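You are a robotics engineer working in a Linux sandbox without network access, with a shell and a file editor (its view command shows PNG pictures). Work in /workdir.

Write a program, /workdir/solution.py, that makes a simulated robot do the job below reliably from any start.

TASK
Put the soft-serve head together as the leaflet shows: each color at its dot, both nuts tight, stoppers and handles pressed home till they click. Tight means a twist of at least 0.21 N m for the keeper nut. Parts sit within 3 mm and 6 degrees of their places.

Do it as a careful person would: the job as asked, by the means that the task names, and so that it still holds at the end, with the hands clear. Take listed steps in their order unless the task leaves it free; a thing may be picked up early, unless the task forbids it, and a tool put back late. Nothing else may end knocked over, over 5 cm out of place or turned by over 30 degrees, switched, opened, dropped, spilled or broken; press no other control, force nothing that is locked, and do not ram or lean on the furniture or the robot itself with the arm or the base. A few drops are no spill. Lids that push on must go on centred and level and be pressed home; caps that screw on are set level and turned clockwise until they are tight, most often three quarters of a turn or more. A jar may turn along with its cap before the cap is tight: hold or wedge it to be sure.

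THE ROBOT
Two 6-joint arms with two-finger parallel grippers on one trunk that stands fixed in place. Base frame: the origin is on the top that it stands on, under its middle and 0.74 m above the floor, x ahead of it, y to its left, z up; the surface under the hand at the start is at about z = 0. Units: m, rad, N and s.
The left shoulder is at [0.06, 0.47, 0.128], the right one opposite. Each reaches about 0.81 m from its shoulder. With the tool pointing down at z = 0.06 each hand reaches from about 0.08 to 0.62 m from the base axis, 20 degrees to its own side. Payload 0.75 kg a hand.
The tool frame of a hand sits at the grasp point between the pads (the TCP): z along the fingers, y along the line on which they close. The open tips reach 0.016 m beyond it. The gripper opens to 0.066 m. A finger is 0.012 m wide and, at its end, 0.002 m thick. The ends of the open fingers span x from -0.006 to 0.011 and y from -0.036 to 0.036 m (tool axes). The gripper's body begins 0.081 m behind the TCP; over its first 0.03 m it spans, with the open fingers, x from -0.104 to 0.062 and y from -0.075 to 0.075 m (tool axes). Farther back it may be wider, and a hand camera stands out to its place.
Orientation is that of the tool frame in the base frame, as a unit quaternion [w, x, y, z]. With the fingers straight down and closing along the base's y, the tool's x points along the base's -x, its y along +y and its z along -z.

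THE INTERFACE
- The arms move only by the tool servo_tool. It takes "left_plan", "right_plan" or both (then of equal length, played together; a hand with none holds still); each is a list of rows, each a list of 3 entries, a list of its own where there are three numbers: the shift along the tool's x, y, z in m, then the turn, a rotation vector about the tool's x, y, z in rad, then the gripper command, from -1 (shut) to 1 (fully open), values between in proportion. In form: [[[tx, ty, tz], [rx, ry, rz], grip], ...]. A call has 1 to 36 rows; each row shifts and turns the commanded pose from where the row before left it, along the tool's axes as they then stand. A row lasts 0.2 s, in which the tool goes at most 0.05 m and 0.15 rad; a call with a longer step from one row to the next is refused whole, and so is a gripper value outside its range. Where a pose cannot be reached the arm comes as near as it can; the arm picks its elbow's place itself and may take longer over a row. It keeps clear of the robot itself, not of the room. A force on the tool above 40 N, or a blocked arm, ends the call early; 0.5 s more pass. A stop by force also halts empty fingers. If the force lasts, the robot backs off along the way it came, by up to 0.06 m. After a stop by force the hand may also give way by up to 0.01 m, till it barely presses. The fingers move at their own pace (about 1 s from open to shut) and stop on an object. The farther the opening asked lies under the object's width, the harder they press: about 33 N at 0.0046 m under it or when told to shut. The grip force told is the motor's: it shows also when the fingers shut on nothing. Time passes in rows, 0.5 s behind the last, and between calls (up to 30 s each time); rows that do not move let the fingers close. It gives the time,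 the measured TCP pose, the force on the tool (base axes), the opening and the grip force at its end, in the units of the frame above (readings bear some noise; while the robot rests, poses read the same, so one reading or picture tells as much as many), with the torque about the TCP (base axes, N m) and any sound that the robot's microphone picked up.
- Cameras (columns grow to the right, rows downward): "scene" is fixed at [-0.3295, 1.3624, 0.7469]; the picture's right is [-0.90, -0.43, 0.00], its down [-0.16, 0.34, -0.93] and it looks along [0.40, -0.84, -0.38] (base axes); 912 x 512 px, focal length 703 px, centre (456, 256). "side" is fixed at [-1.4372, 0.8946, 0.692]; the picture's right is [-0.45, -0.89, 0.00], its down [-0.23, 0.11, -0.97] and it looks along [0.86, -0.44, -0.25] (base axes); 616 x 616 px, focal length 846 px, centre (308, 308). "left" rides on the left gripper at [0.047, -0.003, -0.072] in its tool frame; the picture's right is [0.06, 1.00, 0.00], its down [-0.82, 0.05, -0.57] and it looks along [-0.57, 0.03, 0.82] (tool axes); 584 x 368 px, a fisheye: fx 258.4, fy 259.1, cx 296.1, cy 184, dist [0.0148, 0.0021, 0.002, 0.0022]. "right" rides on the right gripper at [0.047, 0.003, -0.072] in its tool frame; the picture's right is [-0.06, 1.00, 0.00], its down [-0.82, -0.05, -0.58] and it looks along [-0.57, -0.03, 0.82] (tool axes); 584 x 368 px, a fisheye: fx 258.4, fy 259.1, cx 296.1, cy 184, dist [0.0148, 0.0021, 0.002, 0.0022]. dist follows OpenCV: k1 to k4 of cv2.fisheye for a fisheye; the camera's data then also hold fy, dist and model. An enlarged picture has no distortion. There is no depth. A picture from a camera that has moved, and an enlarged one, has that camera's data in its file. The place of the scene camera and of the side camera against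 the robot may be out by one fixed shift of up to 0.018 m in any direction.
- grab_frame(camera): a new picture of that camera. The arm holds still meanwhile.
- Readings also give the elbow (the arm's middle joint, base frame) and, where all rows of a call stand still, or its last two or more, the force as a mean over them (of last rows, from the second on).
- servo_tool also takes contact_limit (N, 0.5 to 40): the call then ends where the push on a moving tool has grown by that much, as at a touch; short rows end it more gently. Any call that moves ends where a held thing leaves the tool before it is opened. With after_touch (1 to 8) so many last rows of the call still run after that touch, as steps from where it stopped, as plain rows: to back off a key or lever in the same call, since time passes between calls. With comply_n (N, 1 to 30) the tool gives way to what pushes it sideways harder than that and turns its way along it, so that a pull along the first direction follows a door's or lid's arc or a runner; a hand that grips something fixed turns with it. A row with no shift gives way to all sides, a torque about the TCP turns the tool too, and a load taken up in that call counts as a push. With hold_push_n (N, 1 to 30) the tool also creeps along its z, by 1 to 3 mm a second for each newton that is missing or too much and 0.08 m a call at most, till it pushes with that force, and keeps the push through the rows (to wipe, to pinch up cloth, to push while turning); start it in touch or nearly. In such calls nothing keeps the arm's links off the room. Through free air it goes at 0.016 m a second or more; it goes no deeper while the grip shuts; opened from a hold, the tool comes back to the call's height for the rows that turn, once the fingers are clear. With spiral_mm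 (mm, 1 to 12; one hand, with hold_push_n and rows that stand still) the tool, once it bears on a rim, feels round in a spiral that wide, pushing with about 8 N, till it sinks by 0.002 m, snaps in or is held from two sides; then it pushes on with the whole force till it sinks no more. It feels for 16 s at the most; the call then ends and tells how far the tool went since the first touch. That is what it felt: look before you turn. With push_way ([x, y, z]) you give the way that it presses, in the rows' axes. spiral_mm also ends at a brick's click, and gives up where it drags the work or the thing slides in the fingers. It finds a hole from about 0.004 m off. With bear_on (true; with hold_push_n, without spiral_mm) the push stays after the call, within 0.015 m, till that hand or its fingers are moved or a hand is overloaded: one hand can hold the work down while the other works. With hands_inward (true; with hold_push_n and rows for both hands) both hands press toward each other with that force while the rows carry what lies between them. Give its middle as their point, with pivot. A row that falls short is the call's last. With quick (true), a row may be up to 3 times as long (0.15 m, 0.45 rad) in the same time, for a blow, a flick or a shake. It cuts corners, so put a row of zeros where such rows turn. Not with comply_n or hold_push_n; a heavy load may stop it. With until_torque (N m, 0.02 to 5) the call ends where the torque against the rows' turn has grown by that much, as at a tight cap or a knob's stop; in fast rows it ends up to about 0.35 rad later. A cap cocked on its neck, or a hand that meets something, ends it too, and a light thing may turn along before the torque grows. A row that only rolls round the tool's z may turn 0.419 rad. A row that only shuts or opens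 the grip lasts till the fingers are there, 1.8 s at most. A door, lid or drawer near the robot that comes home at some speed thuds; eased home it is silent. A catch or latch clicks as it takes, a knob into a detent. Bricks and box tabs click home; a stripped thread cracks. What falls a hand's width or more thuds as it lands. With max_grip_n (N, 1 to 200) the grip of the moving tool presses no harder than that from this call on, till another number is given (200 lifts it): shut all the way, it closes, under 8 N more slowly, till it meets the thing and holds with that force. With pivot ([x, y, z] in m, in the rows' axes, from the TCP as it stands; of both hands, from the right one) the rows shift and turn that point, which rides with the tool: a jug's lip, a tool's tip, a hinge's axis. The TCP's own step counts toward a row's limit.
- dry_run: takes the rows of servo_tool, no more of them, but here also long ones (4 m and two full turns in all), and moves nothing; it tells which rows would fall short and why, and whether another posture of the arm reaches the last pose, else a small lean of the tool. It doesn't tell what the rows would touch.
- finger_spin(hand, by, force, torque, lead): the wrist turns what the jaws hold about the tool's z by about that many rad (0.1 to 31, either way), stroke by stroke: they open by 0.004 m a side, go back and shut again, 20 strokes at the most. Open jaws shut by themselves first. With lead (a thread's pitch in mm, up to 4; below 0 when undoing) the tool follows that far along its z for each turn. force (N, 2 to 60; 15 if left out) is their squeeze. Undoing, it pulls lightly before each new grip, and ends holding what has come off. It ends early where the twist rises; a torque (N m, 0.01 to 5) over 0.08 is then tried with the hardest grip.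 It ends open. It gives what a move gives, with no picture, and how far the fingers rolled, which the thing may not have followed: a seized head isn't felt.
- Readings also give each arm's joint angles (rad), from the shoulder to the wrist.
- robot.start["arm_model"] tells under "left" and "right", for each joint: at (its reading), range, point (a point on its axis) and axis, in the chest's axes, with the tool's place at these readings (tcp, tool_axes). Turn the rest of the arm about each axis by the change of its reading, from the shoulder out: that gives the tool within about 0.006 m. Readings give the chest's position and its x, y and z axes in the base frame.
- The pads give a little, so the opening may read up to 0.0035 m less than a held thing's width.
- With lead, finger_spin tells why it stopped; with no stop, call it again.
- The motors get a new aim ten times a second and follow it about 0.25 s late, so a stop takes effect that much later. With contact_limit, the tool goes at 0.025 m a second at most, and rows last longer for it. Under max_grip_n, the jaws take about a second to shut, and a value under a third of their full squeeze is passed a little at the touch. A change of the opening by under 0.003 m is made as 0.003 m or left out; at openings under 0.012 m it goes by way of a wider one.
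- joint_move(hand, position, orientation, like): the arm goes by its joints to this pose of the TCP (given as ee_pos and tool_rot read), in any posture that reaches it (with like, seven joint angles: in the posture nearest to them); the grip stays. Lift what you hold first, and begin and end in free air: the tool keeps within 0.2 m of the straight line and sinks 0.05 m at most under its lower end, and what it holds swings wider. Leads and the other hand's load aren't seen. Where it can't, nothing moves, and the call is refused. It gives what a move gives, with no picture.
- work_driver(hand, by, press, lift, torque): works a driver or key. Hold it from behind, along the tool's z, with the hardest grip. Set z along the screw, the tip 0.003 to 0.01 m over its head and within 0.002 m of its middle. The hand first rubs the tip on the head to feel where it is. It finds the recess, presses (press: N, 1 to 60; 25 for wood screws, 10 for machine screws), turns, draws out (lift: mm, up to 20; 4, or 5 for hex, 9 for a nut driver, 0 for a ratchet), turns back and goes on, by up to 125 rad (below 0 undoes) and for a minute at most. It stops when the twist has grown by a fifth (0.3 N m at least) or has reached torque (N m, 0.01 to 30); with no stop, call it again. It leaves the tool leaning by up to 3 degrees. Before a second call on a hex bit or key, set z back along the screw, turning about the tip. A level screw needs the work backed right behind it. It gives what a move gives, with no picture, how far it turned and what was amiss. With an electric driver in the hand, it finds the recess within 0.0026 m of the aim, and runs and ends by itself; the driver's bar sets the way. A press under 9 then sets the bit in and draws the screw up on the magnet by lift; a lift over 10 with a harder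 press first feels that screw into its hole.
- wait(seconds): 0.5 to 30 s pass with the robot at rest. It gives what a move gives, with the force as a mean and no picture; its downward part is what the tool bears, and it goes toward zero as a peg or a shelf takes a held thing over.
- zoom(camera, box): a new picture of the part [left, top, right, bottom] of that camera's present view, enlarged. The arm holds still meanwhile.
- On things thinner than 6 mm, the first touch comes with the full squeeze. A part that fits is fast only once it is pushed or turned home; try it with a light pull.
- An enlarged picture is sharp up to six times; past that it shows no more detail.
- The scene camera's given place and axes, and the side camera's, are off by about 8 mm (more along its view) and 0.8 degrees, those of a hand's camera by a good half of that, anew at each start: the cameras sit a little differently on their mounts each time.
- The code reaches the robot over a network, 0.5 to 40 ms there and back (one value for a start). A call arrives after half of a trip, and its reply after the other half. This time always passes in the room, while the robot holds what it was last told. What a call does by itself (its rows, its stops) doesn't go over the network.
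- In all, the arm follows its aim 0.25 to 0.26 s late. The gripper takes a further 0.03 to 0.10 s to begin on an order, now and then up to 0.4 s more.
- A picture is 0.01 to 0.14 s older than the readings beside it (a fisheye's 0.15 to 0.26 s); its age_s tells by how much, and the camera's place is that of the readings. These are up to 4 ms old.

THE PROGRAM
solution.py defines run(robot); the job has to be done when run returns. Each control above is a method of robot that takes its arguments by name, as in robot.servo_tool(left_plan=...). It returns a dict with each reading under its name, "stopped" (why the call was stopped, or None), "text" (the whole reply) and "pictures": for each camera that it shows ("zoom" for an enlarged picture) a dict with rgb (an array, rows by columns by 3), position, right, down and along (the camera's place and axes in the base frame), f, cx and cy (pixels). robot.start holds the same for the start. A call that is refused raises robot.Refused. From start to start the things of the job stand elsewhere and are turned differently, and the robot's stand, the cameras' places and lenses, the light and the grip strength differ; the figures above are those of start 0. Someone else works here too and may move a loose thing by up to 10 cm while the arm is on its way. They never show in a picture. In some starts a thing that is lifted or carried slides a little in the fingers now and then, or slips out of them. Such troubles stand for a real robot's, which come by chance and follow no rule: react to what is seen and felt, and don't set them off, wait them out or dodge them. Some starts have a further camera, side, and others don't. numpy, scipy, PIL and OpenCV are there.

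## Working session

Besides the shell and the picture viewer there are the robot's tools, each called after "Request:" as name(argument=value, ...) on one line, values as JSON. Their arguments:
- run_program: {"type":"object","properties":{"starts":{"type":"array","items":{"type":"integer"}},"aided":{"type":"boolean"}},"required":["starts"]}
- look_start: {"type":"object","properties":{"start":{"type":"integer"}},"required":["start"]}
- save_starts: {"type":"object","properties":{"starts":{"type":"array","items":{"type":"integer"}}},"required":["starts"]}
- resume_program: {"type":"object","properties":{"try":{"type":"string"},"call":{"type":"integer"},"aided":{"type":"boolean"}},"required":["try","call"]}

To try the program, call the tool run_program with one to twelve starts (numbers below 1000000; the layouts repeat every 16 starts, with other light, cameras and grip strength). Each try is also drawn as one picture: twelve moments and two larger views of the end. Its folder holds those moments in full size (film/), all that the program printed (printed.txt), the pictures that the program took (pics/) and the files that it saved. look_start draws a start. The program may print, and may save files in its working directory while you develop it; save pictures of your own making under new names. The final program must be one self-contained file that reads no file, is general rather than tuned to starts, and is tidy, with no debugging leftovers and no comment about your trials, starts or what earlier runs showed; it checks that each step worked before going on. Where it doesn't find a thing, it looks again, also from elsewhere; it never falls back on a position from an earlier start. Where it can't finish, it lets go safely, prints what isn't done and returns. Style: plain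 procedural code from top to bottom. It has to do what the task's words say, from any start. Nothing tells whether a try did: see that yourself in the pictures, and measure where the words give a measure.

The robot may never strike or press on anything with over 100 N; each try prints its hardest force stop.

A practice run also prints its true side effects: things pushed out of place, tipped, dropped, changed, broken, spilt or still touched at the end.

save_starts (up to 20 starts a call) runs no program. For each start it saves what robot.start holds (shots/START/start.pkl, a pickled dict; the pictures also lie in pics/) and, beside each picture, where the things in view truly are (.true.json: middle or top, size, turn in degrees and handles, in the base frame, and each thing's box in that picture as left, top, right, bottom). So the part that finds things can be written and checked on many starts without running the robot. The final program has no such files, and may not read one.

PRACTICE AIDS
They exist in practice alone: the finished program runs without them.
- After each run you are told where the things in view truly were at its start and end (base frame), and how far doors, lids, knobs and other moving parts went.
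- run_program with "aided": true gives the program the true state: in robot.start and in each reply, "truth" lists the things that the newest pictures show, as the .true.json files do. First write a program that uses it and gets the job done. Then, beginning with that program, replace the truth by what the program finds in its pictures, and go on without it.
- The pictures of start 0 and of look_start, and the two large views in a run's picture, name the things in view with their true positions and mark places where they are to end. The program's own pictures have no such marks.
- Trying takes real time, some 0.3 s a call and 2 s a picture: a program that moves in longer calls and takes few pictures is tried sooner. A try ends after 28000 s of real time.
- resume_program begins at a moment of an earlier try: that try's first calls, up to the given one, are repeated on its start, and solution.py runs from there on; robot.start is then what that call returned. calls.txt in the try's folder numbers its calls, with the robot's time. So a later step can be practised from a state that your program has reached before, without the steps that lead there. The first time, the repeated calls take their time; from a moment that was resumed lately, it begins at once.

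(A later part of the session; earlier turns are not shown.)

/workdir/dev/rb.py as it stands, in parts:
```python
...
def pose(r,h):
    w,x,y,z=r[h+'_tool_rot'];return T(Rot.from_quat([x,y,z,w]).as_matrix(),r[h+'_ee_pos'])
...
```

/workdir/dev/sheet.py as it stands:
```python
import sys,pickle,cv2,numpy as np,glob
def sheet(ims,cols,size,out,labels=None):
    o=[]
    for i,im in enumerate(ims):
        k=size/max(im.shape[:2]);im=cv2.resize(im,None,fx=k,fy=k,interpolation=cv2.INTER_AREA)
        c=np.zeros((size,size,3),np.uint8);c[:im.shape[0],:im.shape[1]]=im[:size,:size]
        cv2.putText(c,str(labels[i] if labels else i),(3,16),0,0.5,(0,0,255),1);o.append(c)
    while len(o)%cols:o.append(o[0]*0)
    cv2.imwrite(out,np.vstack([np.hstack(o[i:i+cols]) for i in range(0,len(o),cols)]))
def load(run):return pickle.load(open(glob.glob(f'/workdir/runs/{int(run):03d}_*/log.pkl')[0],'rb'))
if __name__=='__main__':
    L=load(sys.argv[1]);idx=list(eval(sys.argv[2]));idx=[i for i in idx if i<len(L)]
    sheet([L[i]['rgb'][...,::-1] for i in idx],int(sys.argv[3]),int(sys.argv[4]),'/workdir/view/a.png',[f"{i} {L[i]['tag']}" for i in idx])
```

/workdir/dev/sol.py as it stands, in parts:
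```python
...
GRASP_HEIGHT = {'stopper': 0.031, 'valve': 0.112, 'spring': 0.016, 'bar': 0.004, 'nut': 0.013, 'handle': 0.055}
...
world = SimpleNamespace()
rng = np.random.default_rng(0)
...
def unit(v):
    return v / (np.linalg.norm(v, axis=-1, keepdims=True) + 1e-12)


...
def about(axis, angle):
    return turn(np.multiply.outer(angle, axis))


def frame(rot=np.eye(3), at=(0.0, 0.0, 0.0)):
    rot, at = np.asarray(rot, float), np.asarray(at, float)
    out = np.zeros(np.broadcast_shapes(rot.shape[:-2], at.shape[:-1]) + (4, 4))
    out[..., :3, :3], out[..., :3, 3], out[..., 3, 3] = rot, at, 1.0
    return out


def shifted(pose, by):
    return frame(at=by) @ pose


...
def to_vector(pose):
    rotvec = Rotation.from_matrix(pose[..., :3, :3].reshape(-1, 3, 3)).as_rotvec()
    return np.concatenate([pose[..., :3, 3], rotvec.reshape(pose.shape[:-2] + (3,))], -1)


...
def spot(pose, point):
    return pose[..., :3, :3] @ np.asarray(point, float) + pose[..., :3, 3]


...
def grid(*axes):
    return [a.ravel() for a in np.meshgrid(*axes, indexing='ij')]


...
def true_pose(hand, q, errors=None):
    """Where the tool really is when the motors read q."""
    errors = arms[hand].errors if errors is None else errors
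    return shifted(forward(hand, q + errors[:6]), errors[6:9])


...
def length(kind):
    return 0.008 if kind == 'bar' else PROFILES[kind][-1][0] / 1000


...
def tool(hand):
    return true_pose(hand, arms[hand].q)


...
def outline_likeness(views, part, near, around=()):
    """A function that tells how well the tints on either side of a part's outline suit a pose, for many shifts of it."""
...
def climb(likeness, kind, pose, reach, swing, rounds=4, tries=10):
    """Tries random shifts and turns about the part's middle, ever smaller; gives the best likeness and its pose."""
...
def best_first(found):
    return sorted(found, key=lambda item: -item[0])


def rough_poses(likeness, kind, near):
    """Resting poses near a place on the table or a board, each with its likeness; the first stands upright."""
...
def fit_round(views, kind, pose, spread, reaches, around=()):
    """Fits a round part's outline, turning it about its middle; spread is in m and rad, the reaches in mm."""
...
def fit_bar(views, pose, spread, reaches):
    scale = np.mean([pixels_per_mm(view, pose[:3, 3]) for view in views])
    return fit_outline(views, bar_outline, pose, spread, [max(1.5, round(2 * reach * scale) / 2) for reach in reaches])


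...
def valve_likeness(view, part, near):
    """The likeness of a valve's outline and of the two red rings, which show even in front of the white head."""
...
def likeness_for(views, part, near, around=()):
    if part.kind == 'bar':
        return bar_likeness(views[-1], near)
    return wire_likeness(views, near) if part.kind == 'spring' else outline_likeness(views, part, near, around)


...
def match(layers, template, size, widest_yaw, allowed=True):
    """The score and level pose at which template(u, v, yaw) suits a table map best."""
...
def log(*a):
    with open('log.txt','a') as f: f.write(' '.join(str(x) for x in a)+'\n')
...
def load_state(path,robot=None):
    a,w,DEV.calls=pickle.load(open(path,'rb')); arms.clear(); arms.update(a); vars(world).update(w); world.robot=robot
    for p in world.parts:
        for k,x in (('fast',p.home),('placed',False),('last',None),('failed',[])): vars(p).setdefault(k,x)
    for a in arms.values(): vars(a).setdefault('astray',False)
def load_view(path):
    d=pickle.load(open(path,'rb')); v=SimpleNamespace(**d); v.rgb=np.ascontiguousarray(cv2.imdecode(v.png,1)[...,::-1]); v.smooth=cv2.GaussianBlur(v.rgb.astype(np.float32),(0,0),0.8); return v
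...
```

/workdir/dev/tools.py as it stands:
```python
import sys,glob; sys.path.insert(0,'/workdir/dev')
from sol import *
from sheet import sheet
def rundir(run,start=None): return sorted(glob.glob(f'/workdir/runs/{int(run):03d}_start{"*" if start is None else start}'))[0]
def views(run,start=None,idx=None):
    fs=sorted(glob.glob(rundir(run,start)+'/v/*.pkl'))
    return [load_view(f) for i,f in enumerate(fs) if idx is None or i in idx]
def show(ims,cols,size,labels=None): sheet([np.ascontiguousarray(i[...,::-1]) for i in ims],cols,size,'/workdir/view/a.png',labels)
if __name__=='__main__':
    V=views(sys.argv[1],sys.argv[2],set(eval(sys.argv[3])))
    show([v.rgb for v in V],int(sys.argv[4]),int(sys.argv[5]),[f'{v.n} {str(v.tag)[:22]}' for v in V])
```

View /workdir/view/a.png

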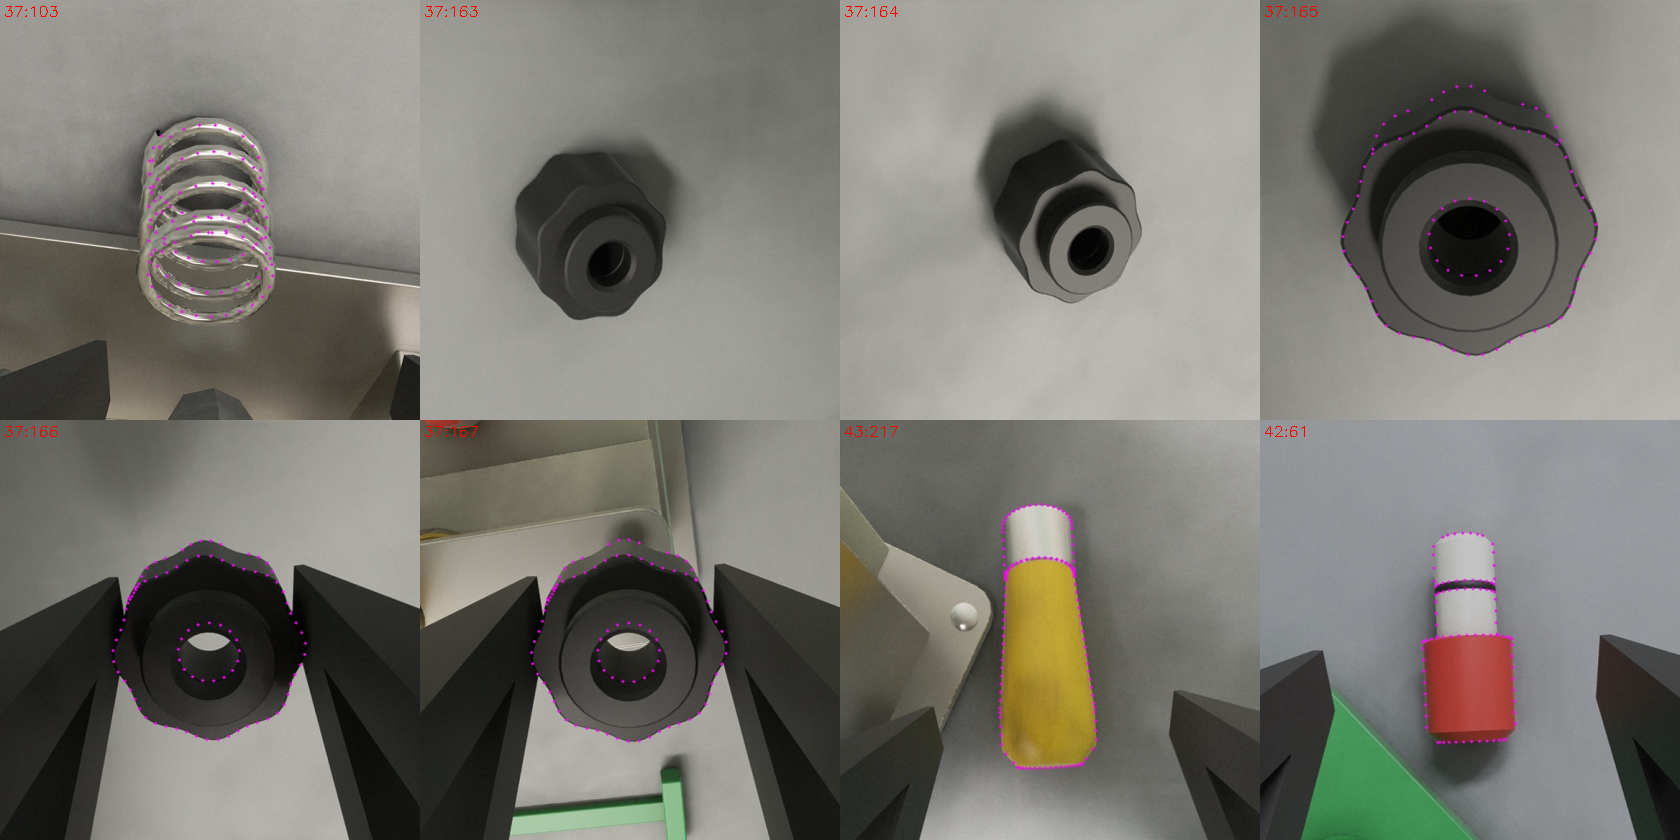

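```bash
cd /workdir/dev; cat > coll2.py <<'E'
from tools import *
d=rundir(22,37); load_state(f'{d}/state5.pkl'); R=pickle.load(open(d+'/rec.pkl','rb'))
r=[r for r in R if r[7]==375][0]; T=true_pose(r[0],r[2])
for p in world.parts:
    if p.kind=='valve': print('stem top in tool',(spot(inv(T),spot(p.pose,.128*Z))*1000).round(1), 'axis',(T[:3,:3].T@Z).round(2))
d=rundir(22,43); load_state(f'{d}/state13.pkl'); R=pickle.load(open(d+'/rec.pkl','rb'))
r=[r for r in R if r[7]==1086][0]; T=true_pose(r[0],r[2])
for c in ((-.028,-.112,.11),(.028,-.112,.11),(.066,-.112,.1),(-.028,-.112,.09)): print((spot(inv(T),spot(world.head,c))*1000).round(1))
d=rundir(22,37); load_state(f'{d}/state10.pkl')
V=[load_view(f'{d}/v/{n:04d}.pkl') for n in (163,164)]
part=[p for p in world.parts if p.kind=='nut' and not p.home][0]; near=np.array([.0343,-.2626,.016])
lk=outline_likeness(V,part,near); Rg=rough_poses(lk,'nut',near)
print([round(float(s),2) for s,_ in Rg])
for s,p in Rg[:2]:
    p=climb(lk,'nut',p,.002,[0,0,0],rounds=5)[1]; p2,sh=fit_round(V,'nut',p,(0.004, 0.15), (2, 1.5, 1, 0.6, 0.5)); print(s,to_vector(p),to_vector(p2),lk(p2,np.zeros((1,3))),sh)
E
python3 coll2.py; grep -h "examine nut" ../runs/022_*/log.txt | awk '{print $4,$5,$6,$7,$8,$9,$10,$11,$12}' | head -70
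```

```text
stem top in tool [-109.6    3.9  -92.5] axis [-0.45 -0.03 -0.89]
stem top in tool [-102.6  -43.6  -93.3] axis [-0.45 -0.03 -0.89]
stem top in tool [-95.9 -92.1 -95.1] axis [-0.45 -0.03 -0.89]
[  5.6 -77.5 -76.5]
[ 45.2 -49.8 -48.2]
[ 66.2 -30.9 -20.9]
[ -6.1 -77.4 -60.3]
[1.04, 1.02, 0.81, 0.78, 0.74, 0.78, 0.8, 0.75, 0.8, 0.79, 0.88, 0.85, 0.84, 0.82, 0.82, 0.83, 0.93, 0.9, 0.86, 0.83, 0.87, 0.83, 0.48, 0.52, 0.62, 0.57, 0.54, 0.48, 0.5, 0.46, 0.51, 0.49, 0.42, 0.45, 0.5, 0.49, 0.43, 0.52, 0.47, 0.51, 0.53, 0.52]
1.0425361602097176 [ 0.0343 -0.2622 -0.0034  0.      0.      0.    ] [ 0.0343 -0.2626 -0.0046  0.0043  0.0009  0.2443] [1.2788] 0.5414634146341464
1.0167616446204617 [ 0.0343 -0.2626  0.0195  3.1416  0.      0.    ] [ 0.0342 -0.2627  0.0194 -3.107  -0.3793  0.0009] [1.2662] 0.5718654434250765
1.76 [ 0.2836 -0.2713 0.0086 -0.0517 -0.0178 1.4444] False
1.73 [ 0.4189 -0.3937 -0. -0.0293 -0.0443 0.0389] False
1.61 [ 0.2807 -0.2775 0.0088 -0.0374 0.0704 3.0074] False
1.64 [ 0.1411 -0.0399 -0.0006 -0.0049 -0.0059 0.7027] False
1.58 [ 0.3437 -0.2264 0.0079 0.019 -0.0523 -2.1598] False
1.73 [ 0.2167 -0.261 0.0002 -0.0515 0.0454 2.907 ]
1.56 [ 0.1607 -0.0391 0.0007 0.0229 0.0179 -1.5707] False
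1.73 [ 0.1758 -0.297 0.0002 0.0013 0.0218 0.5476] False
1.37 [ 0.1168 -0.244 0.0139 -1.8808 0.9211 2.0914] False
1.63 [ 0.1606 -0.1203 0.0005 0.0029 0.0385 2.0883] False
1.81 [ 0.2532 -0.3003 0.0005 0.0221 -0.0575 -2.7873] False
1.69 [ 0.1229 -0.2127 0.0005 -0.0415 -0.0178 -0.1595] False
1.69 [ 0.0993 0.0618 -0.0002 -0.0479 -0.0059 2.1344] False
1.68 [ 0.3513 -0.2725 0.0086 0.0006 -0.0391 -2.6391] False
1.83 [ 0.0892 -0.2632 0.0002 -0.0393 -0.0176 1.6102] False
1.61 [ 0.1196 -0.0604 -0.0001 0.0087 0.0071 0.4436] False
1.53 [ 0.0343 -0.2626 -0.0045 0.0046 0.0003 0.2454] False
1.71 [ 0.4088 -0.3517 0.001 -0.0032 -0.0377 1.5702] False
1.62 [ 0.0531 -0.1691 -0.0001 -0.0045 0.0091 0.2276] False
1.30 [ 0.1419 -0.2762 0.0131 -2.1448 -0.1267 2.1796] False
1.74 [ 0.0333 -0.2586 -0.0014 0.0163 -0.0652 -1.8664] False
1.59 [ 0.1056 -0.0857 -0.0009 0.0084 0.007 1.8307] False
1.70 [ 0.2754 -0.3246 0.0086 -0.0016 0.0013 2.9745] False
1.63 [ 0.1245 -0.3107 -0.0001 0.0233 0.0136 2.4064] False
1.75 [ 0.1396 0.0583 0.0005 0.0177 -0.0439 -1.746 ]
1.44 [ 0.2742 -0.4933 0.0062 0.3118 0.4537 -0.6814] False
1.53 [ 0.2619 -0.3715 0.0086 -0.0078 -0.0102 0.9181] False
1.41 [ 0.0993 0.0997 0.001 -0.0253 0.0077 1.5903] False
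1.59 [ 0.2686 -0.336 0.0073 0.0096 -0.0087 1.7371] False
1.60 [ 0.2447 -0.3939 0.0077 0.0058 -0.0002 -0.8322] False
1.34 [ 0.2302 -0.3179 0.0215 1.8811 0.1598 -1.7553] False
1.06 [ 0.1063 -0.1546 0.0135 1.6736 -0.1819 -1.2442] False
1.46 [ 0.1004 0.1559 0.0006 -0.002 -0.0095 2.4115] False
1.53 [ 0.3565 -0.3749 0.0077 -0.0472 -0.0123 0.9055] False
1.30 [ 0.2676 -0.4501 0.007 -0.041 -0.0284 0.1167] False
1.71 [ 0.3107 -0.2989 0.0087 0.0042 -0.003 -2.6776] False
1.72 [ 0.1561 -0.3044 0.0009 0.0037 0.0064 2.1815] False
1.56 [ 0.1198 0.0209 0.0016 -0.0299 0.0573 2.3425] False
1.68 [ 0.4045 -0.3949 0. -0.0092 -0.0405 2.235 ]
1.67 [ 0.3659 -0.4573 0. 0.0126 -0.0352 1.4501] False
```

```bash
cd /workdir; for s in 32 33 35 37 38 40 41 42 43 44 46; do grep -B1 -E "stroke 5\.[0-9] " runs/022_start$s/log.txt | grep sink | cut -c1-150 | head -2; grep -E "tight|creep" runs/022_start$s/log.txt | cut -c1-200; done; grep -h "   press" runs/022_start3[235]/log.txt | cut -c1-220
```

```text
   sink 15.8/2.0 12.5/1.6 8.8/0.2 7.2/2.9 7.1/4.7 7.1/7.9 [0.6 0.6 7.1]
   tight 38.2 [0.   0.   0.13 0.18 0.22 0.27 0.32 0.34 0.38 0.4  0.46 0.5 ] 0.078
   tight 38.1 [0.   0.   0.11 0.2  0.25 0.31 0.36 0.39 0.46 0.5 ] 0.083
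   sink 16.5/-0.4 16.6/1.4 11.1/0.8 7.2/4.8 7.2/10.8 [ 0.8 -0.6  7.2]
   tight 38.0 [0.   0.   0.18 0.17 0.22 0.26 0.33 0.36 0.39 0.45 0.46] 0.076
   tight 38.0 [0.   0.   0.14 0.24 0.25 0.28 0.36 0.36 0.39 0.46 0.44] 0.07
   sink 13.6/1.5 12.2/1.0 7.8/-0.1 7.7/4.4 7.7/8.0 [-0.  -0.3  7.7]
   sink 16.8/0.7 13.5/2.5 12.8/4.1 9.9/1.8 7.4/6.2 7.4/9.3 [0.9 0.6 7.4]
   tight 37.9 [0.   0.   0.21 0.28 0.32 0.34 0.44 0.43] 0.064
   tight 38.1 [0.   0.   0.13 0.16 0.23 0.3  0.3  0.34 0.37 0.39 0.43 0.48] 0.081
   sink 13.8/2.5 9.4/2.2 8.7/2.3 1.7/1.1 -0.5/1.5 [-0.1 -0.5 -0.5]
   tight 38.2 [0.   0.   0.12 0.24 0.21 0.2  0.2  0.26 0.28 0.31 0.35 0.37 0.42 0.5  0.47] 0.088
   tight 37.8 [0.   0.   0.05 0.28 0.32 0.44 0.44] 0.082
   tight 38.0 [0.   0.   0.17 0.21 0.25 0.3  0.37 0.39 0.47 0.46] 0.08
   sink 13.6/1.7 11.6/0.6 7.6/3.1 7.6/5.8 7.6/8.0 [ 0.2 -0.3  7.6]
   tight 38.1 [0.   0.   0.15 0.16 0.24 0.24 0.29 0.37 0.39 0.42 0.47 0.51] 0.08
   tight 38.2 [0.   0.   0.19 0.22 0.25 0.29 0.31 0.37 0.35 0.35 0.31 0.23 0.21 0.13 0.21 0.3  0.43 0.47] 0.077
   sink 14.6/0.5 8.1/0.7 7.5/4.9 7.4/8.5 [ 0.2 -0.1  7.4]
   sink 15.6/0.6 13.5/0.7 10.5/0.2 7.2/4.5 7.2/7.7 [0.4 0.3 7.2]
   tight 38.1 [0.   0.   0.1  0.17 0.21 0.23 0.3  0.32 0.32 0.4  0.45 0.45] 0.075
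   tight 38.3 [0.   0.   0.16 0.21 0.26 0.28 0.33 0.37 0.26 0.17 0.15 0.2  0.24 0.31 0.34 0.39 0.43 0.46] 0.079
   tight 38.1 [0.   0.   0.1  0.15 0.17 0.22 0.33 0.32 0.38 0.41 0.47 0.52] 0.09
   tight 38.1 [0.   0.   0.13 0.22 0.28 0.3  0.33 0.39 0.46 0.52] 0.086
   sink 15.0/-0.7 13.1/9.8 7.5/8.4 7.5/10.9 [-1.   0.6  7.5]
   tight 38.0 [0.   0.   0.15 0.34 0.41 0.43 0.48] 0.087
   tight 38.1 [0.   0.   0.17 0.2  0.24 0.28 0.31 0.39 0.41 0.48 0.51] 0.082
   sink 16.1/1.9 15.4/0.9 11.2/1.5 6.5/1.8 6.4/9.6 [-0.  -0.2  6.4]
   creep [0.   0.   0.19 0.24 0.28 0.33 0.34 0.13]
   tight 38.1 [ 0.    0.   -0.01  0.4   0.47  0.47] 0.099
   tight 38.2 [0.   0.   0.11 0.21 0.26 0.29 0.27 0.31 0.32 0.37 0.4  0.43 0.43] 0.075
   press -0.0/0.0/8,4 1.0/0.7/12,1 True
   press -0.0/0.0/8,2 0.2/0.4/14,2 0.2/0.4/15,2 0.2/0.6/18,2 0.3/0.6/22,2 0.3/0.6/24,0 1.4/0.3/29,1 True
   press -0.0/0.0/7,1 0.8/1.0/12,1 0.8/1.3/14,1 1.4/1.2/17,2 True
   press -0.0/0.0/7,1 0.2/0.3/9,1 0.4/0.5/12,1 0.6/0.9/15,1 0.8/1.5/16,2 0.9/1.4/21,2 1.5/1.8/22,0 True
   press -0.0/0.0/7,1 -0.0/0.5/9,1 0.1/0.5/13,0 0.2/0.2/14,1 1.3/0.7/19,1 True
   press -0.0/0.0/7,1 0.1/0.1/12,2 0.2/0.1/18,2 0.2/0.1/20,2 0.2/0.1/21,0 0.3/0.1/24,4 1.1/0.6/28,1 True
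   press -0.0/0.0/8,9 5.7/1.1/7,4 6.0/1.0/12,4 6.2/1.0/16,1 6.2/0.8/18,1 7.0/1.9/22,4 True
   press -0.0/0.0/8,5 0.5/0.9/6,1 1.0/1.0/10,1 1.0/1.2/11,2 1.2/1.2/14,1 True
   press -0.0/0.0/7,1 -0.2/1.0/8,2 -0.1/1.2/12,2 -0.0/1.5/15,3 0.1/1.5/18,2 0.2/1.4/20,2 1.2/1.7/21,2 True
   press -0.0/0.0/7,1 0.2/0.2/10,1 0.3/0.3/10,1 0.3/0.8/15,2 1.3/1.1/15,2 True
   press -0.0/0.0/10,5 0.0/0.1/11,3 1.3/0.4/11,1 True
   press -0.0/0.0/8,1 0.1/0.1/10,2 0.3/0.2/16,3 1.5/0.3/18,2 True
   press -0.0/0.0/7,4 0.2/0.8/9,2 0.3/0.8/10,2 0.5/1.1/12,1 0.5/1.2/13,0 0.7/1.2/20,1 0.7/1.4/21,2 0.8/1.4/22,2 1.4/1.3/27,0 True
   press -0.0/0.0/10,3 0.4/0.5/11,1 0.5/1.2/12,1 1.0/1.2/15,3 True
   press -0.0/0.0/9,2 0.1/0.4/11,1 0.3/0.7/13,1 0.4/0.7/15,0 1.1/1.3/17,2 True
```

```bash
cd /workdir; cat > dev/checks.py <<'E'
import sys,glob,re,numpy as np,collections
run=int(sys.argv[1]); D=collections.defaultdict(list)
for d in sorted(glob.glob(f'/workdir/runs/{run:03d}_*'),key=lambda d:int(d.split('start')[1])):
    prev=''
    for i,l in enumerate(open(d+'/log.txt')):
        m=re.match(r'\s+check (\w+) \[(.*?)\] ([\d.-]+) \[(.*?)\] (.*)',l)
        if m:
            tag='empty' if 'probe empty' in prev else 'full' if 'probe full' in prev else 'quick' if ',' not in m[2] else 'again'
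            D[m[1],tag].append((float(m[3]),float(m[4].split()[2]),d.split('start')[1],m[2]))
        prev=l
for k in sorted(D):
    s=sorted(D[k]); print(k,len(s),'scores',[x[0] for x in s[:4]],'..',[x[0] for x in s[-4:]],'heights',sorted(collections.Counter(x[1] for x in s).items()) if k[1]!='empty' else '')
    if k[1]!='empty': print('     low',[(x[0],x[2],x[3]) for x in s[:2]],'high',[(x[1],x[2],x[3]) for x in s if x[1]>3][:8])
    else: print('     high',[(x[0],x[2],x[3]) for x in s[-2:]])
E
python3 dev/checks.py 22
```

```text
('bar', 'empty') 11 scores [0.03, 0.07, 0.07, 0.09] .. [0.13, 0.13, 0.16, 0.19] heights 
     high [(0.16, '43', '153, 154'), (0.19, '35', '130, 131')]
('bar', 'full') 11 scores [0.29, 0.4, 0.42, 0.43] .. [0.52, 0.57, 0.58, 0.6] heights [(-2.0, 2), (-1.0, 4), (0.0, 2), (1.0, 3)]
     low [(0.29, '44', '142, 143'), (0.4, '43', '159, 160')] high []
('bar', 'quick') 11 scores [0.31, 0.32, 0.36, 0.36] .. [0.39, 0.4, 0.43, 0.45] heights [(-3.0, 1), (-2.0, 4), (-1.0, 5), (0.0, 1)]
     low [(0.31, '44', '141'), (0.32, '32', '157')] high []
('handle', 'empty') 27 scores [0.07, 0.08, 0.08, 0.08] .. [0.1, 0.11, 0.11, 0.11] heights 
     high [(0.11, '33', '248, 249'), (0.11, '41', '161, 162')]
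('handle', 'full') 27 scores [0.54, 0.58, 0.59, 0.6] .. [0.7, 0.7, 0.71, 0.71] heights [(-1.0, 14), (0.0, 11), (1.0, 2)]
     low [(0.54, '42', '202, 203'), (0.58, '44', '192, 193')] high []
('handle', 'quick') 27 scores [0.17, 0.3, 0.31, 0.31] .. [0.68, 0.7, 0.71, 0.72] heights [(-3.0, 6), (-2.0, 4), (-1.0, 13), (0.0, 4)]
     low [(0.17, '43', '212'), (0.3, '46', '186')] high []
('nut', 'again') 12 scores [0.97, 1.02, 1.03, 1.05] .. [1.07, 1.09, 1.13, 1.2] heights [(-3.0, 12)]
     low [(0.97, '37', '208, 209'), (1.02, '37', '197, 198')] high []
('nut', 'empty') 21 scores [0.05, 0.06, 0.07, 0.08] .. [0.18, 0.18, 0.19, 0.19] heights 
     high [(0.19, '43', '186, 187'), (0.19, '46', '152, 153')]
('nut', 'full') 19 scores [1.06, 1.07, 1.09, 1.1] .. [1.25, 1.25, 1.28, 1.3] heights [(-1.0, 4), (0.0, 8), (1.0, 7)]
     low [(1.06, '44', '158, 159'), (1.07, '46', '158, 159')] high []
('nut', 'quick') 31 scores [1.01, 1.12, 1.13, 1.15] .. [1.36, 1.36, 1.36, 1.38] heights [(-3.0, 12), (-1.0, 2), (0.0, 3), (1.0, 3), (2.0, 8), (3.0, 3)]
     low [(1.01, '44', '149'), (1.12, '42', '167')] high []
('spring', 'again') 16 scores [0.5, 0.57, 0.57, 0.58] .. [0.62, 0.63, 0.65, 0.65] heights [(-2.0, 2), (-1.0, 6), (0.0, 6), (1.0, 2)]
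     low [(0.5, '32', '122, 123'), (0.57, '32', '132, 133')] high []
('spring', 'empty') 33 scores [0.01, 0.01, 0.01, 0.02] .. [0.07, 0.07, 0.08, 0.11] heights 
     high [(0.08, '44', '104, 105'), (0.11, '43', '133, 134')]
('spring', 'full') 33 scores [0.53, 0.54, 0.56, 0.58] .. [0.65, 0.66, 0.66, 0.67] heights [(-2.0, 1), (-1.0, 9), (0.0, 12), (1.0, 11)]
     low [(0.53, '32', '134, 135'), (0.54, '32', '124, 125')] high []
('spring', 'quick') 33 scores [0.27, 0.31, 0.53, 0.54] .. [0.68, 0.69, 0.69, 0.77] heights [(-1.0, 1), (0.0, 2), (1.0, 2), (2.0, 5), (3.0, 7), (5.0, 3), (6.0, 3), (7.0, 5), (9.0, 4), (12.0, 1)]
     low [(0.27, '41', '129'), (0.31, '41', '106')] high [(5.0, '32', '121'), (7.0, '43', '114'), (6.0, '44', '109'), (9.0, '33', '175'), (7.0, '32', '131'), (7.0, '40', '127'), (9.0, '46', '126'), (6.0, '37', '120')]
('stopper', 'empty') 24 scores [0.03, 0.04, 0.04, 0.04] .. [0.05, 0.05, 0.06, 0.06] heights 
     high [(0.06, '33', '74, 75'), (0.06, '33', '59, 60')]
('stopper', 'full') 23 scores [0.62, 0.63, 0.63, 0.63] .. [0.73, 0.73, 0.73, 0.73] heights [(0.0, 9), (1.0, 10), (2.0, 4)]
     low [(0.62, '46', '79, 80'), (0.63, '38', '84, 85')] high []
('stopper', 'quick') 23 scores [0.57, 0.59, 0.59, 0.59] .. [0.72, 0.74, 0.74, 0.75] heights [(-2.0, 5), (-1.0, 8), (0.0, 9), (1.0, 1)]
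     low [(0.57, '44', '77'), (0.59, '32', '70')] high []
('valve', 'empty') 33 scores [0.0, 0.0, 0.0, 0.0] .. [0.04, 0.04, 0.06, 0.09] heights 
     high [(0.06, '33', '152, 153'), (0.09, '41', '91, 92')]
('valve', 'full') 33 scores [0.39, 0.41, 0.42, 0.44] .. [0.57, 0.57, 0.57, 0.58] heights [(-1.0, 3), (0.0, 12), (1.0, 16), (2.0, 2)]
     low [(0.39, '44', '86, 87'), (0.41, '40', '94, 95')] high []
('valve', 'quick') 33 scores [0.22, 0.29, 0.36, 0.39] .. [0.54, 0.55, 0.55, 0.55] heights [(-3.0, 11), (-2.0, 11), (-1.0, 6), (0.0, 3), (1.0, 2)]
     low [(0.22, '44', '85'), (0.29, '41', '80')] high []
```

```bash
cd /workdir; sed -n 232,250p runs/022_start33/log.txt | cut -c1-200; echo; sed -n 44,82p runs/022_start33/log.txt | cut -c1-200; echo;  sed -n 160,172p runs/022_start44/log.txt | cut -c1-200
```

```text
   sink 61.4/1.0 58.1/1.3 55.5/1.0 50.3/1.1 47.8/1.5 42.5/1.2 39.4/2.3 36.0/1.2 31.4/1.2 27.7/0.5 23.7/1.0 19.5/0.6 15.7/0.6 11.9/1.4 7.5/1.3 4.4/1.3 0.7/1.8 -0.2/7.2 [ 0.6  0.1 -0.2]
   check valve [157] 0.51 [ 1. -1. -2.] T[ 4.6 -2.5 -2. ] tilt 0/0
  probe full
   check valve [158, 159] 0.57 [0. 1. 1.] T[ 3.6 -0.5  1. ] tilt 0/0
-- checkpoint 5 after robot call 793
  probe empty
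   check spring [160, 161] 0.02 [-2.  2.  2.] T[-116.8  -13.5  113.5] tilt 0/0
===== spring coil left ang 15 lean 15 cost 0.6 pick 0.5 end 0.1 at [451.  65.  15.] rest None call 635 t=1012 cpu=97 real=1443
!! spring coil no free way for the arm call 797
===== spring coil left ang -15 lean 15 cost 0.9 pick 0.5 end 0.4 at [451.  65.  15.] rest None call 637 t=1019 cpu=100 real=1450
   last look 162 1.15 [  1.6  -0.6  -2.6  58.8 -53.3  44.3] T[ 4.5 -3.  -2.7] tilt 3/0
   lower 4 [-0.7  0.3  0.2] [ 3.  2. -3.] [-3.4  3.7 -0.8]
   grip 0.0207 0.022
   hold 163 1.12 foot [ 0.  0. -0.] axis [ 0.  0. -0.] 0.0207 T[ 4.1 -2.3 -3. ] tilt 3/2
   carry 0.15 [-1.12  0.47  1.25  0.31  1.4   1.72]
   hold 164 0.98 foot [0. 0. 0.] axis [0. 0. 0.] 0.0207 T[ 2.5 -1.8 -1.7] tilt 2/3
   lower 4 [-0.3 -0.5  0.1] [-3. -3.  0.] [ 1.5 -4.1  1.2]
   sink 68.1/1.2 65.7/0.8 61.8/1.3 57.5/1.9 52.8/1.6 48.6/1.5 44.8/0.7 40.7/1.8 36.9/0.9 32.5/0.4 29.0/1.0 26.5/0.2 23.0/1.2 20.5/0.3 16.7/1.2 12.1/1.1 11.8/-0.6 7.4/-0.9 6.3/1.2 3.6/1.5 -0.7/2.5 [-0.
   check spring [165] 0.77 [ 2.  0. 12.] T[ 4.2 -1.5 11.5] tilt 0/0

===== stopper red left ang 60 lean 30 cost 2.2 pick 1.1 end 1.1 at [415. 508.   9.] rest None call 89 t=272 cpu=57 real=465
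   last look 66 0.99 [-0.7 -0.1 -0.8 -1.2  3.6 -0.7] T[ 3.7 -1.7 -0.7] tilt 91/90
   lower 5 [ 1.  -0.2 -1. ] [ 1. -3.  0.] [-1.1 -0.6  0. ]
   grip 0.0162 0.018
   hold 67 0.90 foot [-0.6 -0.1  0.2] axis [-0.1  0.1  0.1] 0.0162 T[ 4.1 -1.4 -1.7] tilt 92/91
   carry 1.03 [-0.39  0.62  1.36 -0.9   1.76  2.22]
   hold 68 0.78 foot [-0.  -0.1 -0. ] axis [ 0.1  0.1 -0.2] 0.0162 T[ 3.6 -1.2 -0.7] tilt 1/1
   lower 3 [-0.7  0.2  0.4] [ 0.  2. -3.] [1.1 0.1 2. ]
   sink 22.4/2.0 18.2/1.2 18.0/6.6 [-0.4 -0.2 18. ]
   blocked 69 T[ 3.3 -1.7 -1. ] tilt 0/1
   hold 70 0.77 foot [ 0.1 -0.  -0.1] axis [-0.1  0.1  0.2] 0.0162 T[ 3.6 -1.  -0.1] tilt 2/2
   lower 6 [-0.7 -0.1  0.4] [ 1. -0.  1.] [-0.9  0.8  0.3]
   sink 22.4/0.3 20.0/0.9 16.6/1.0 12.7/0.9 8.1/0.8 3.0/0.7 1.0/3.8 1.0/4.4 0.9/7.3 [-0.2 -0.6  0.9]
   [call 198 t=328.3] heard: snap
   press -0.0/0.0/7,1 0.1/0.1/12,2 0.2/0.1/18,2 0.2/0.1/20,2 0.2/0.1/21,0 0.3/0.1/24,4 1.1/0.6/28,1 True
   check stopper [71] 0.74 [-2. -1. -1.] T[ 1.7 -2.7 -1. ] tilt 0/0
  probe full
   check stopper [72, 73] 0.73 [0. 0. 1.] T[ 3.7 -1.7  1. ] tilt 0/0
-- checkpoint 1 after robot call 206
  probe empty
   check stopper [74, 75] 0.06 [ 1.  0. 11.] T[   4.1 -125.7   11. ] tilt 0/0
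===== stopper red right ang 45 lean 45 cost 3.2 pick 2.5 end 0.6 at [ 245. -190.    9.] rest None call 134 t=347 cpu=63 real=561
   last look 76 0.90 [-0.4 -0.3 -0.2 -0.6  7.  -2. ] T[ 1.  -0.9 -0.2] tilt 91/90
   lower 3 [ 0.1 -0.3  0.9] [-1.  4. -2.] [-0.1 -0.5  1.1]
   grip 0.0165 0.018
   hold 77 0.68 foot [0.1 0.3 0.1] axis [-0.3 -0.3  0.3] 0.0165 T[ 1.2 -1.4 -0.3] tilt 93/92
   carry 0.69 [ 0.81  0.55  1.31  0.82  0.9  -1.37]
   hold 78 0.65 foot [-0.2 -0.3  0.1] axis [-0.1  0.5  0.1] 0.0162 T[ 3.  -1.8 -0.9] tilt 1/0
   lower 5 [-0.3 -0.4  1. ] [-1. -2.  2.] [-0.6 -0.2  1.1]
   sink 23.0/1.1 19.3/0.8 18.3/3.7 18.2/7.3 [ 0.3  0.3 18.2]
   blocked 79 T[ 2.6 -1.4 -0.8] tilt 1/1
   hold 80 0.66 foot [-0.7  0.3  7.1] axis [-4.  -0.9  4.6] 0.0162 T[ 1.6  6.5 -5.8] tilt 7/1
   lower 9 [0.6 1.7 3. ] [ 7. -3. -3.] [ 1.  -0.3  1.7]
   sink 25.0/1.7 21.1/0.5 17.1/1.3 16.2/5.7 16.3/10.1 [ 0.3  1.3 16.3]
   blocked 81 T[ 0.7  7.3 -3.8] tilt 1/7
   hold 82 0.68 foot [ 0.2  0.4 -0.2] axis [-0.3 -1.1  0.4] 0.0163 T[ 1.3  6.4 -4.7] tilt 3/5
   lower 9 [-0.3  1.2  1.9] [ 6. -3.  5.] [ 0.  -0.7  1.2]
   sink 23.9/1.2 21.7/1.9 18.0/2.0 16.1/3.8 16.1/6.0 16.5/10.6 [ 1.   0.4 16.5]
   blocked 83 T[ 1.1  6.9 -3.5] tilt 1/7

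   carry 0.61 [-1.34  0.49  1.44  1.02  0.85 -1.49]
   hold 128 0.91 foot [0. 0. 0.] axis [0. 0. 0.] 0.0203 T[ 2.6 -2.1 -2.3] tilt 1/179
   lower 4 [-0.2  0.1 -0.5] [ 2. -4.  2.] [ 0.4 -2.2  0.4]
   sink 67.5/0.4 64.1/2.0 63.7/3.3 63.8/8.8 [ 0.1 -1.3 63.8]
   blocked 129 T[ 2.7 -2.1 -1.7] tilt 1/178
   hold 130 0.90 foot [-0.  0.  0.] axis [0. 0. 0.] 0.0203 T[ 2.8 -1.8 -2.2] tilt 1/179
   lower 5 [-1.1  0.2  0.2] [ 4. -0. -3.] [ 0.5 -3.9 -0.7]
   sink 68.2/-0.7 67.0/1.0 65.9/0.2 63.8/1.1 63.9/4.7 63.8/5.0 63.8/8.7 [ 0.7 -0.4 63.8]
   blocked 131 T[ 3.2 -2.  -1.7] tilt 2/177
   hold 132 0.83 foot [ 0. -0.  0.] axis [0. 0. 0.] 0.0203 T[ 3.  -1.5 -2.4] tilt 0/179
   lower 6 [ 0.7  1.2 -2.3] [ 8. -5. -2.] [-1.7  2.6 -0.5]
   sink 65.7/-0.5 63.7/0.7 60.3/1.5 56.5/2.1 52.7/1.3 48.8/1.1 44.8/1.4 40.6/1.4 36.5/2.2 33.3/1.7 31.8/2.4 29.7/3.5 27.4/3.8 25.0/4.3 22.4/4.2 20.5/6.0 18.1/6.0 15.4/5.5 12.2/6.8 11.9/7.7 [ 2.5  0.  
   check spring [133] 0.65 [ 2. -1. -1.] T[-0.1  0.  -1.5] tilt 0/180
```

```bash
cd /workdir/dev; cat > thold2.py <<'E'
from tools import *
import re,time,sol
def holds(run,s):
    d=rundir(run,s); load_state(d+'/state0.pkl'); out=[]; ok=False
    for l in open(d+'/log.txt'):
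        w=l.split()
        if l.startswith('====='): part=SimpleNamespace(kind=w[1],colour=w[2],pose=None); ang=w[5]; ok=True
        if w and w[0]=='blocked': ok=ok and part.kind=='stopper'
        m=re.match(r'\s+hold (\d+) ([\d.-]+) foot \[(.*?)\] axis \[(.*?)\]',l)
        if m and ok:
            if (s,int(m[1]))!=(32,103): out.append((part,f'{d}/v/{int(w[1]):04d}.pkl',ang))
            if norm(np.array(m[3].split(),float))>6: ok=False
    return out
def parts_of(view,part,pose):
    near, still = spot(pose, length(part.kind) / 2 * Z), np.zeros((1, 3))
    likeness = valve_likeness(view, part, near) if part.kind == 'valve' else likeness_for([view], part, near)
    def fit_from(start, spread, reaches):
        if part.kind == 'spring':
            return climb(likeness, 'spring', start, 0.0005, [0.02, 0.02, 0.15], rounds=3)+(0,)
        if part.kind == 'bar':
            fitted, share = fit_bar([view], start, [0.001, 0.002, 0.002, 0.04, 0.03, 0.02], (2, 1.2, 0.8, 0.5, 0.4))
        else:
            fitted, share = fit_round([view], part.kind, start, spread, reaches + (0.8, 0.5, 0.3, 0.2, 0.2))
        return likeness(fitted, still)[0], fitted, share
    un=fit_from(pose,(0.001,0.03),())
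    starts=slipped(likeness,part.kind,pose,true_pose(view.hand, view.q)[:3, :3])[:3]
    return un,[fit_from(s,(0.002,0.05),(1.2,1)) for s in starts]
def slipped(likeness, kind, pose, hand_axes):
    hold = GRASP_HEIGHT[kind] * Z
    shifts = np.stack(grid(np.arange(-9, 10) * 0.0015, [0], np.arange(-6, 17) * 0.0015), 1) @ hand_axes.T
    found = []
    for angle in np.arange(-4, 5) * (0.035 if kind in ('valve', 'bar') else 0.06):
        rot = about(hand_axes[:, 1], angle) @ pose[:3, :3]
        swung = frame(rot, spot(pose, hold) - rot @ hold)
        scores = likeness(swung, shifts) - 2 * norm(shifts, axis=1) - 0.3 * abs(angle)
        found.append((scores.max(), shifted(swung, shifts[scores.argmax()])))
    return [pose for _, pose in best_first(found)]
if __name__=='__main__':
  os.chdir('/tmp'); R=[]
  for s in eval(sys.argv[2]):
    for part,f,ang in holds(sys.argv[1],s):
        v=load_view(f); P0=v.tool@v.held
        un,ws=parts_of(v,part,P0); ref=un[1] if part.kind!='spring' else P0
        R.append((s,v.n,part.kind,ang,0,np.zeros(3),v.tool,P0,ref,un,ws))
        for k in range(2):
            d=v.tool[:3,2] if k==0 else unit((v.tool[:3,:3].T@-Z)*[1,0,1])@v.tool[:3,:3].T
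            a=rng.choice([3,5,8,14]); pr=shifted(ref,-d*a/1000)
            un,ws=parts_of(v,part,pr); R.append((s,v.n,part.kind,ang,a,d,v.tool,pr,ref,un,ws))
  pickle.dump(R,open(f'/tmp/h2_{sys.argv[3]}.pkl','wb'))
E
(time python3 thold2.py 22 "[32,33,35,37,38,40]" a) 2>&1 | tail -4 & python3 thold2.py 22 "[41,42,43,44,46,47]" b; wait
```

```text
real	1m36.665s
user	1m33.252s
sys	0m2.855s
```

```bash
cd /workdir/dev; cat > h2.py <<'E'
from tools import *
R=pickle.load(open('/tmp/h2_a.pkl','rb'))+pickle.load(open('/tmp/h2_b.pkl','rb'))
def err(kind,a,b): return norm((a-b)[:3,3])*1000
for kind in ('stopper','handle','nut','valve','bar','spring'):
    print('##',kind)
    for a in (0,3,5,8,14):
        rows=[r for r in R if r[2]==kind and r[4]==a]; out=[]
        for s,n,_,ang,_,d,T,pr,ref,un,ws in rows:
            f=lambda x:x[0]+.4*x[2]
            b=max(ws,key=f); out.append((f(b)-f(un),err(kind,b[1],ref),err(kind,un[1] if kind!='spring' else pr,ref),s,n,ang,f(un),f(b)))
        if a==0:
            bad=sorted([o for o in out if o[1]>1.5],reverse=True)
            print('  none',len(out),'false gains',[(round(o[0],2),round(o[1],1),o[3],o[4],o[5]) for o in bad[:6]],'unmoved min',sorted(round(o[6],2) for o in out)[:3])
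        else:
            need=sorted([o for o in out if o[2]>1.5]); 
            print('  slide',a,len(out),'local fails',len(need),'gains',[round(o[0],2) for o in need[:7]],'wide wrong',[(round(o[1],1),o[3],o[4],o[5]) for o in need if o[1]>1.5][:6])
E
python3 h2.py | sed 's/np.float64//g'
```

```text
## stopper
  none 72 false gains [((0.29), (1.6), 41, 62, '52'), ((0.24), (1.8), 33, 62, '-90'), ((0.04), (7.2), 33, 119, '45'), ((0.03), (7.0), 33, 98, '45'), ((0.03), (7.3), 33, 80, '45'), ((0.03), (7.2), 33, 77, '45')] unmoved min [(0.43), (0.47), (0.48)]
  slide 3 41 local fails 31 gains [(0.03), (0.04), (0.12), (0.12), (0.13), (0.14), (0.14)] wide wrong [((7.4), 47, 72, '0'), ((7.3), 47, 72, '0'), ((7.5), 33, 119, '45'), ((7.8), 33, 98, '45'), ((7.5), 33, 78, '45'), ((5.8), 33, 77, '45')]
  slide 5 32 local fails 32 gains [(0.32), (0.39), (0.4), (0.41), (0.42), (0.43), (0.43)] wide wrong [((7.6), 33, 80, '45'), ((2.9), 40, 70, '90'), ((3.3), 41, 63, '52'), ((3.0), 37, 71, '45'), ((1.5), 42, 68, '90'), ((6.9), 33, 98, '45')]
  slide 8 43 local fails 43 gains [(0.36), (0.41), (0.42), (0.44), (0.44), (0.45), (0.45)] wide wrong [((8.0), 33, 77, '45'), ((3.1), 41, 63, '52'), ((1.8), 33, 62, '-90'), ((3.2), 35, 76, '60'), ((1.8), 33, 62, '-90'), ((2.0), 41, 62, '52')]
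  slide 14 28 local fails 28 gains [(0.5), (0.5), (0.51), (0.52), (0.53), (0.53), (0.53)] wide wrong [((1.6), 41, 62, '52'), ((1.8), 37, 73, '45'), ((2.0), 40, 70, '90'), ((6.2), 40, 76, '60'), ((3.2), 38, 82, '60')]
## handle
  none 82 false gains [((0.31), (5.1), 33, 259, '-90'), ((0.17), (19.7), 43, 224, '-60'), ((0.09), (3.2), 33, 265, '45'), ((0.06), (3.1), 33, 264, '45'), ((0.04), (1.7), 35, 162, '90'), ((0.03), (3.6), 35, 193, '45')] unmoved min [(0.44), (0.49), (0.72)]
  slide 3 45 local fails 26 gains [(0.02), (0.06), (0.09), (0.1), (0.1), (0.11), (0.13)] wide wrong [((5.3), 32, 210, '45')]
  slide 5 40 local fails 40 gains [(0.08), (0.12), (0.15), (0.16), (0.16), (0.16), (0.21)] wide wrong [((3.1), 33, 264, '45'), ((1.8), 43, 230, '45'), ((2.4), 43, 230, '45'), ((18.5), 33, 259, '-90'), ((3.2), 35, 167, '45'), ((1.7), 35, 162, '90')]
  slide 8 40 local fails 40 gains [(0.15), (0.17), (0.19), (0.2), (0.21), (0.24), (0.24)] wide wrong [((2.4), 40, 180, '45'), ((2.2), 35, 194, '45'), ((3.0), 35, 193, '45'), ((2.6), 46, 168, '45'), ((3.7), 42, 178, '45'), ((17.7), 33, 259, '-90')]
  slide 14 39 local fails 39 gains [(0.34), (0.34), (0.4), (0.43), (0.43), (0.43), (0.43)] wide wrong [((3.2), 33, 265, '45'), ((2.7), 46, 169, '45'), ((2.1), 42, 200, '52'), ((16.9), 43, 224, '-60'), ((2.2), 35, 194, '45'), ((3.2), 33, 265, '45')]
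## nut
  none 66 false gains [((0.67), (3.9), 43, 177, '45'), ((0.66), (2.9), 32, 183, '0'), ((0.45), (2.6), 43, 171, '999'), ((0.12), (1.7), 35, 154, '0'), ((0.06), (1.6), 41, 156, '0'), ((0.05), (2.3), 46, 155, '0')] unmoved min [(0.56), (0.59), (1.02)]
  slide 3 26 local fails 19 gains [(0.12), (0.13), (0.15), (0.17), (0.19), (0.21), (0.22)] wide wrong [((1.7), 35, 154, '0'), ((2.0), 46, 155, '0'), ((2.7), 43, 171, '999'), ((2.8), 32, 183, '0')]
  slide 5 33 local fails 33 gains [(0.25), (0.31), (0.31), (0.37), (0.48), (0.63), (0.63)] wide wrong [((9.3), 40, 144, '45'), ((2.6), 43, 171, '999'), ((1.6), 46, 155, '0'), ((7.6), 40, 144, '45'), ((1.7), 44, 148, '0'), ((10.8), 43, 177, '45')]
  slide 8 39 local fails 39 gains [(0.46), (0.51), (0.71), (0.74), (0.75), (0.78), (0.95)] wide wrong [((3.5), 37, 167, '-15'), ((10.2), 43, 177, '45'), ((2.2), 37, 159, '15'), ((2.8), 32, 183, '0')]
  slide 14 34 local fails 34 gains [(0.95), (0.97), (0.97), (0.98), (0.98), (0.99), (1.01)] wide wrong [((1.6), 41, 156, '0')]
## valve
  none 64 false gains [((0.6), (5.3), 37, 88, '15'), ((0.59), (5.1), 40, 91, '15'), ((0.57), (4.8), 35, 91, '15'), ((0.54), (3.9), 32, 111, '15'), ((0.53), (3.3), 46, 84, '25'), ((0.53), (4.8), 41, 94, '15')] unmoved min [(0.53), (0.56), (0.56)]
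  slide 3 31 local fails 12 gains [(0.18), (0.19), (0.21), (0.22), (0.24), (0.26), (0.28)] wide wrong [((3.3), 46, 84, '25'), ((5.1), 40, 91, '15'), ((5.5), 35, 99, '15')]
  slide 5 23 local fails 21 gains [(0.09), (0.1), (0.21), (0.24), (0.24), (0.24), (0.25)] wide wrong [((3.3), 46, 84, '25'), ((1.6), 40, 83, '25'), ((4.8), 35, 91, '15'), ((5.3), 37, 88, '15')]
  slide 8 38 local fails 38 gains [(0.24), (0.31), (0.32), (0.32), (0.32), (0.32), (0.32)] wide wrong [((2.8), 41, 86, '25'), ((3.9), 32, 111, '15'), ((4.8), 41, 94, '15'), ((3.9), 32, 111, '15'), ((5.5), 35, 99, '15'), ((4.8), 41, 94, '15')]
  slide 14 36 local fails 36 gains [(0.33), (0.34), (0.36), (0.36), (0.39), (0.39), (0.4)] wide wrong [((5.3), 37, 88, '15'), ((1.6), 40, 83, '25'), ((5.1), 40, 91, '15'), ((4.8), 35, 91, '15')]
## bar
  none 22 false gains [((0.04), (1.9), 41, 136, '0')] unmoved min [(0.65), (0.66), (0.66)]
  slide 3 9 local fails 0 gains [] wide wrong []
  slide 5 14 local fails 2 gains [(0.25), (0.62)] wide wrong [((1.5), 40, 136, '0')]
  slide 8 12 local fails 12 gains [(0.39), (0.43), (0.49), (0.5), (0.51), (0.52), (0.52)] wide wrong [((1.8), 41, 136, '0')]
  slide 14 9 local fails 9 gains [(0.58), (0.6), (0.61), (0.65), (0.65), (0.67), (0.69)] wide wrong []
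## spring
  none 67 false gains [((0.07), (5.2), 44, 117, '15'), ((0.05), (4.1), 35, 124, '0'), ((0.05), (5.2), 44, 118, '15'), ((0.05), (5.5), 40, 107, '-60'), ((0.05), (2.5), 44, 108, '0'), ((0.04), (6.0), 46, 124, '0')] unmoved min [(0.59), (0.61), (0.64)]
  slide 3 37 local fails 37 gains [(-0.01), (-0.01), (-0.0), (-0.0), (-0.0), (0.0), (0.0)] wide wrong [((2.1), 46, 125, '0'), ((2.5), 33, 163, '-15'), ((3.4), 40, 108, '-60'), ((2.4), 38, 113, '15'), ((3.1), 35, 124, '0'), ((2.4), 33, 163, '-15')]
  slide 5 31 local fails 31 gains [(-0.01), (-0.0), (-0.0), (-0.0), (0.01), (0.01), (0.01)] wide wrong [((2.6), 43, 112, '15'), ((4.9), 44, 127, '52'), ((2.8), 42, 137, '0'), ((5.3), 42, 128, '15'), ((3.1), 46, 116, '15'), ((3.1), 33, 184, '0')]
  slide 8 27 local fails 27 gains [(0.02), (0.02), (0.03), (0.05), (0.06), (0.06), (0.08)] wide wrong [((3.3), 43, 128, '-60'), ((5.1), 44, 128, '52'), ((6.2), 32, 139, '0'), ((1.9), 43, 136, '52'), ((3.2), 42, 121, '-60'), ((2.6), 41, 128, '52')]
  slide 14 39 local fails 39 gains [(-0.01), (0.03), (0.09), (0.09), (0.12), (0.12), (0.13)] wide wrong [((5.8), 38, 137, '-60'), ((3.1), 42, 121, '-60'), ((3.3), 33, 164, '-15'), ((3.7), 46, 124, '0'), ((4.8), 38, 122, '0'), ((3.8), 35, 124, '0')]
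```

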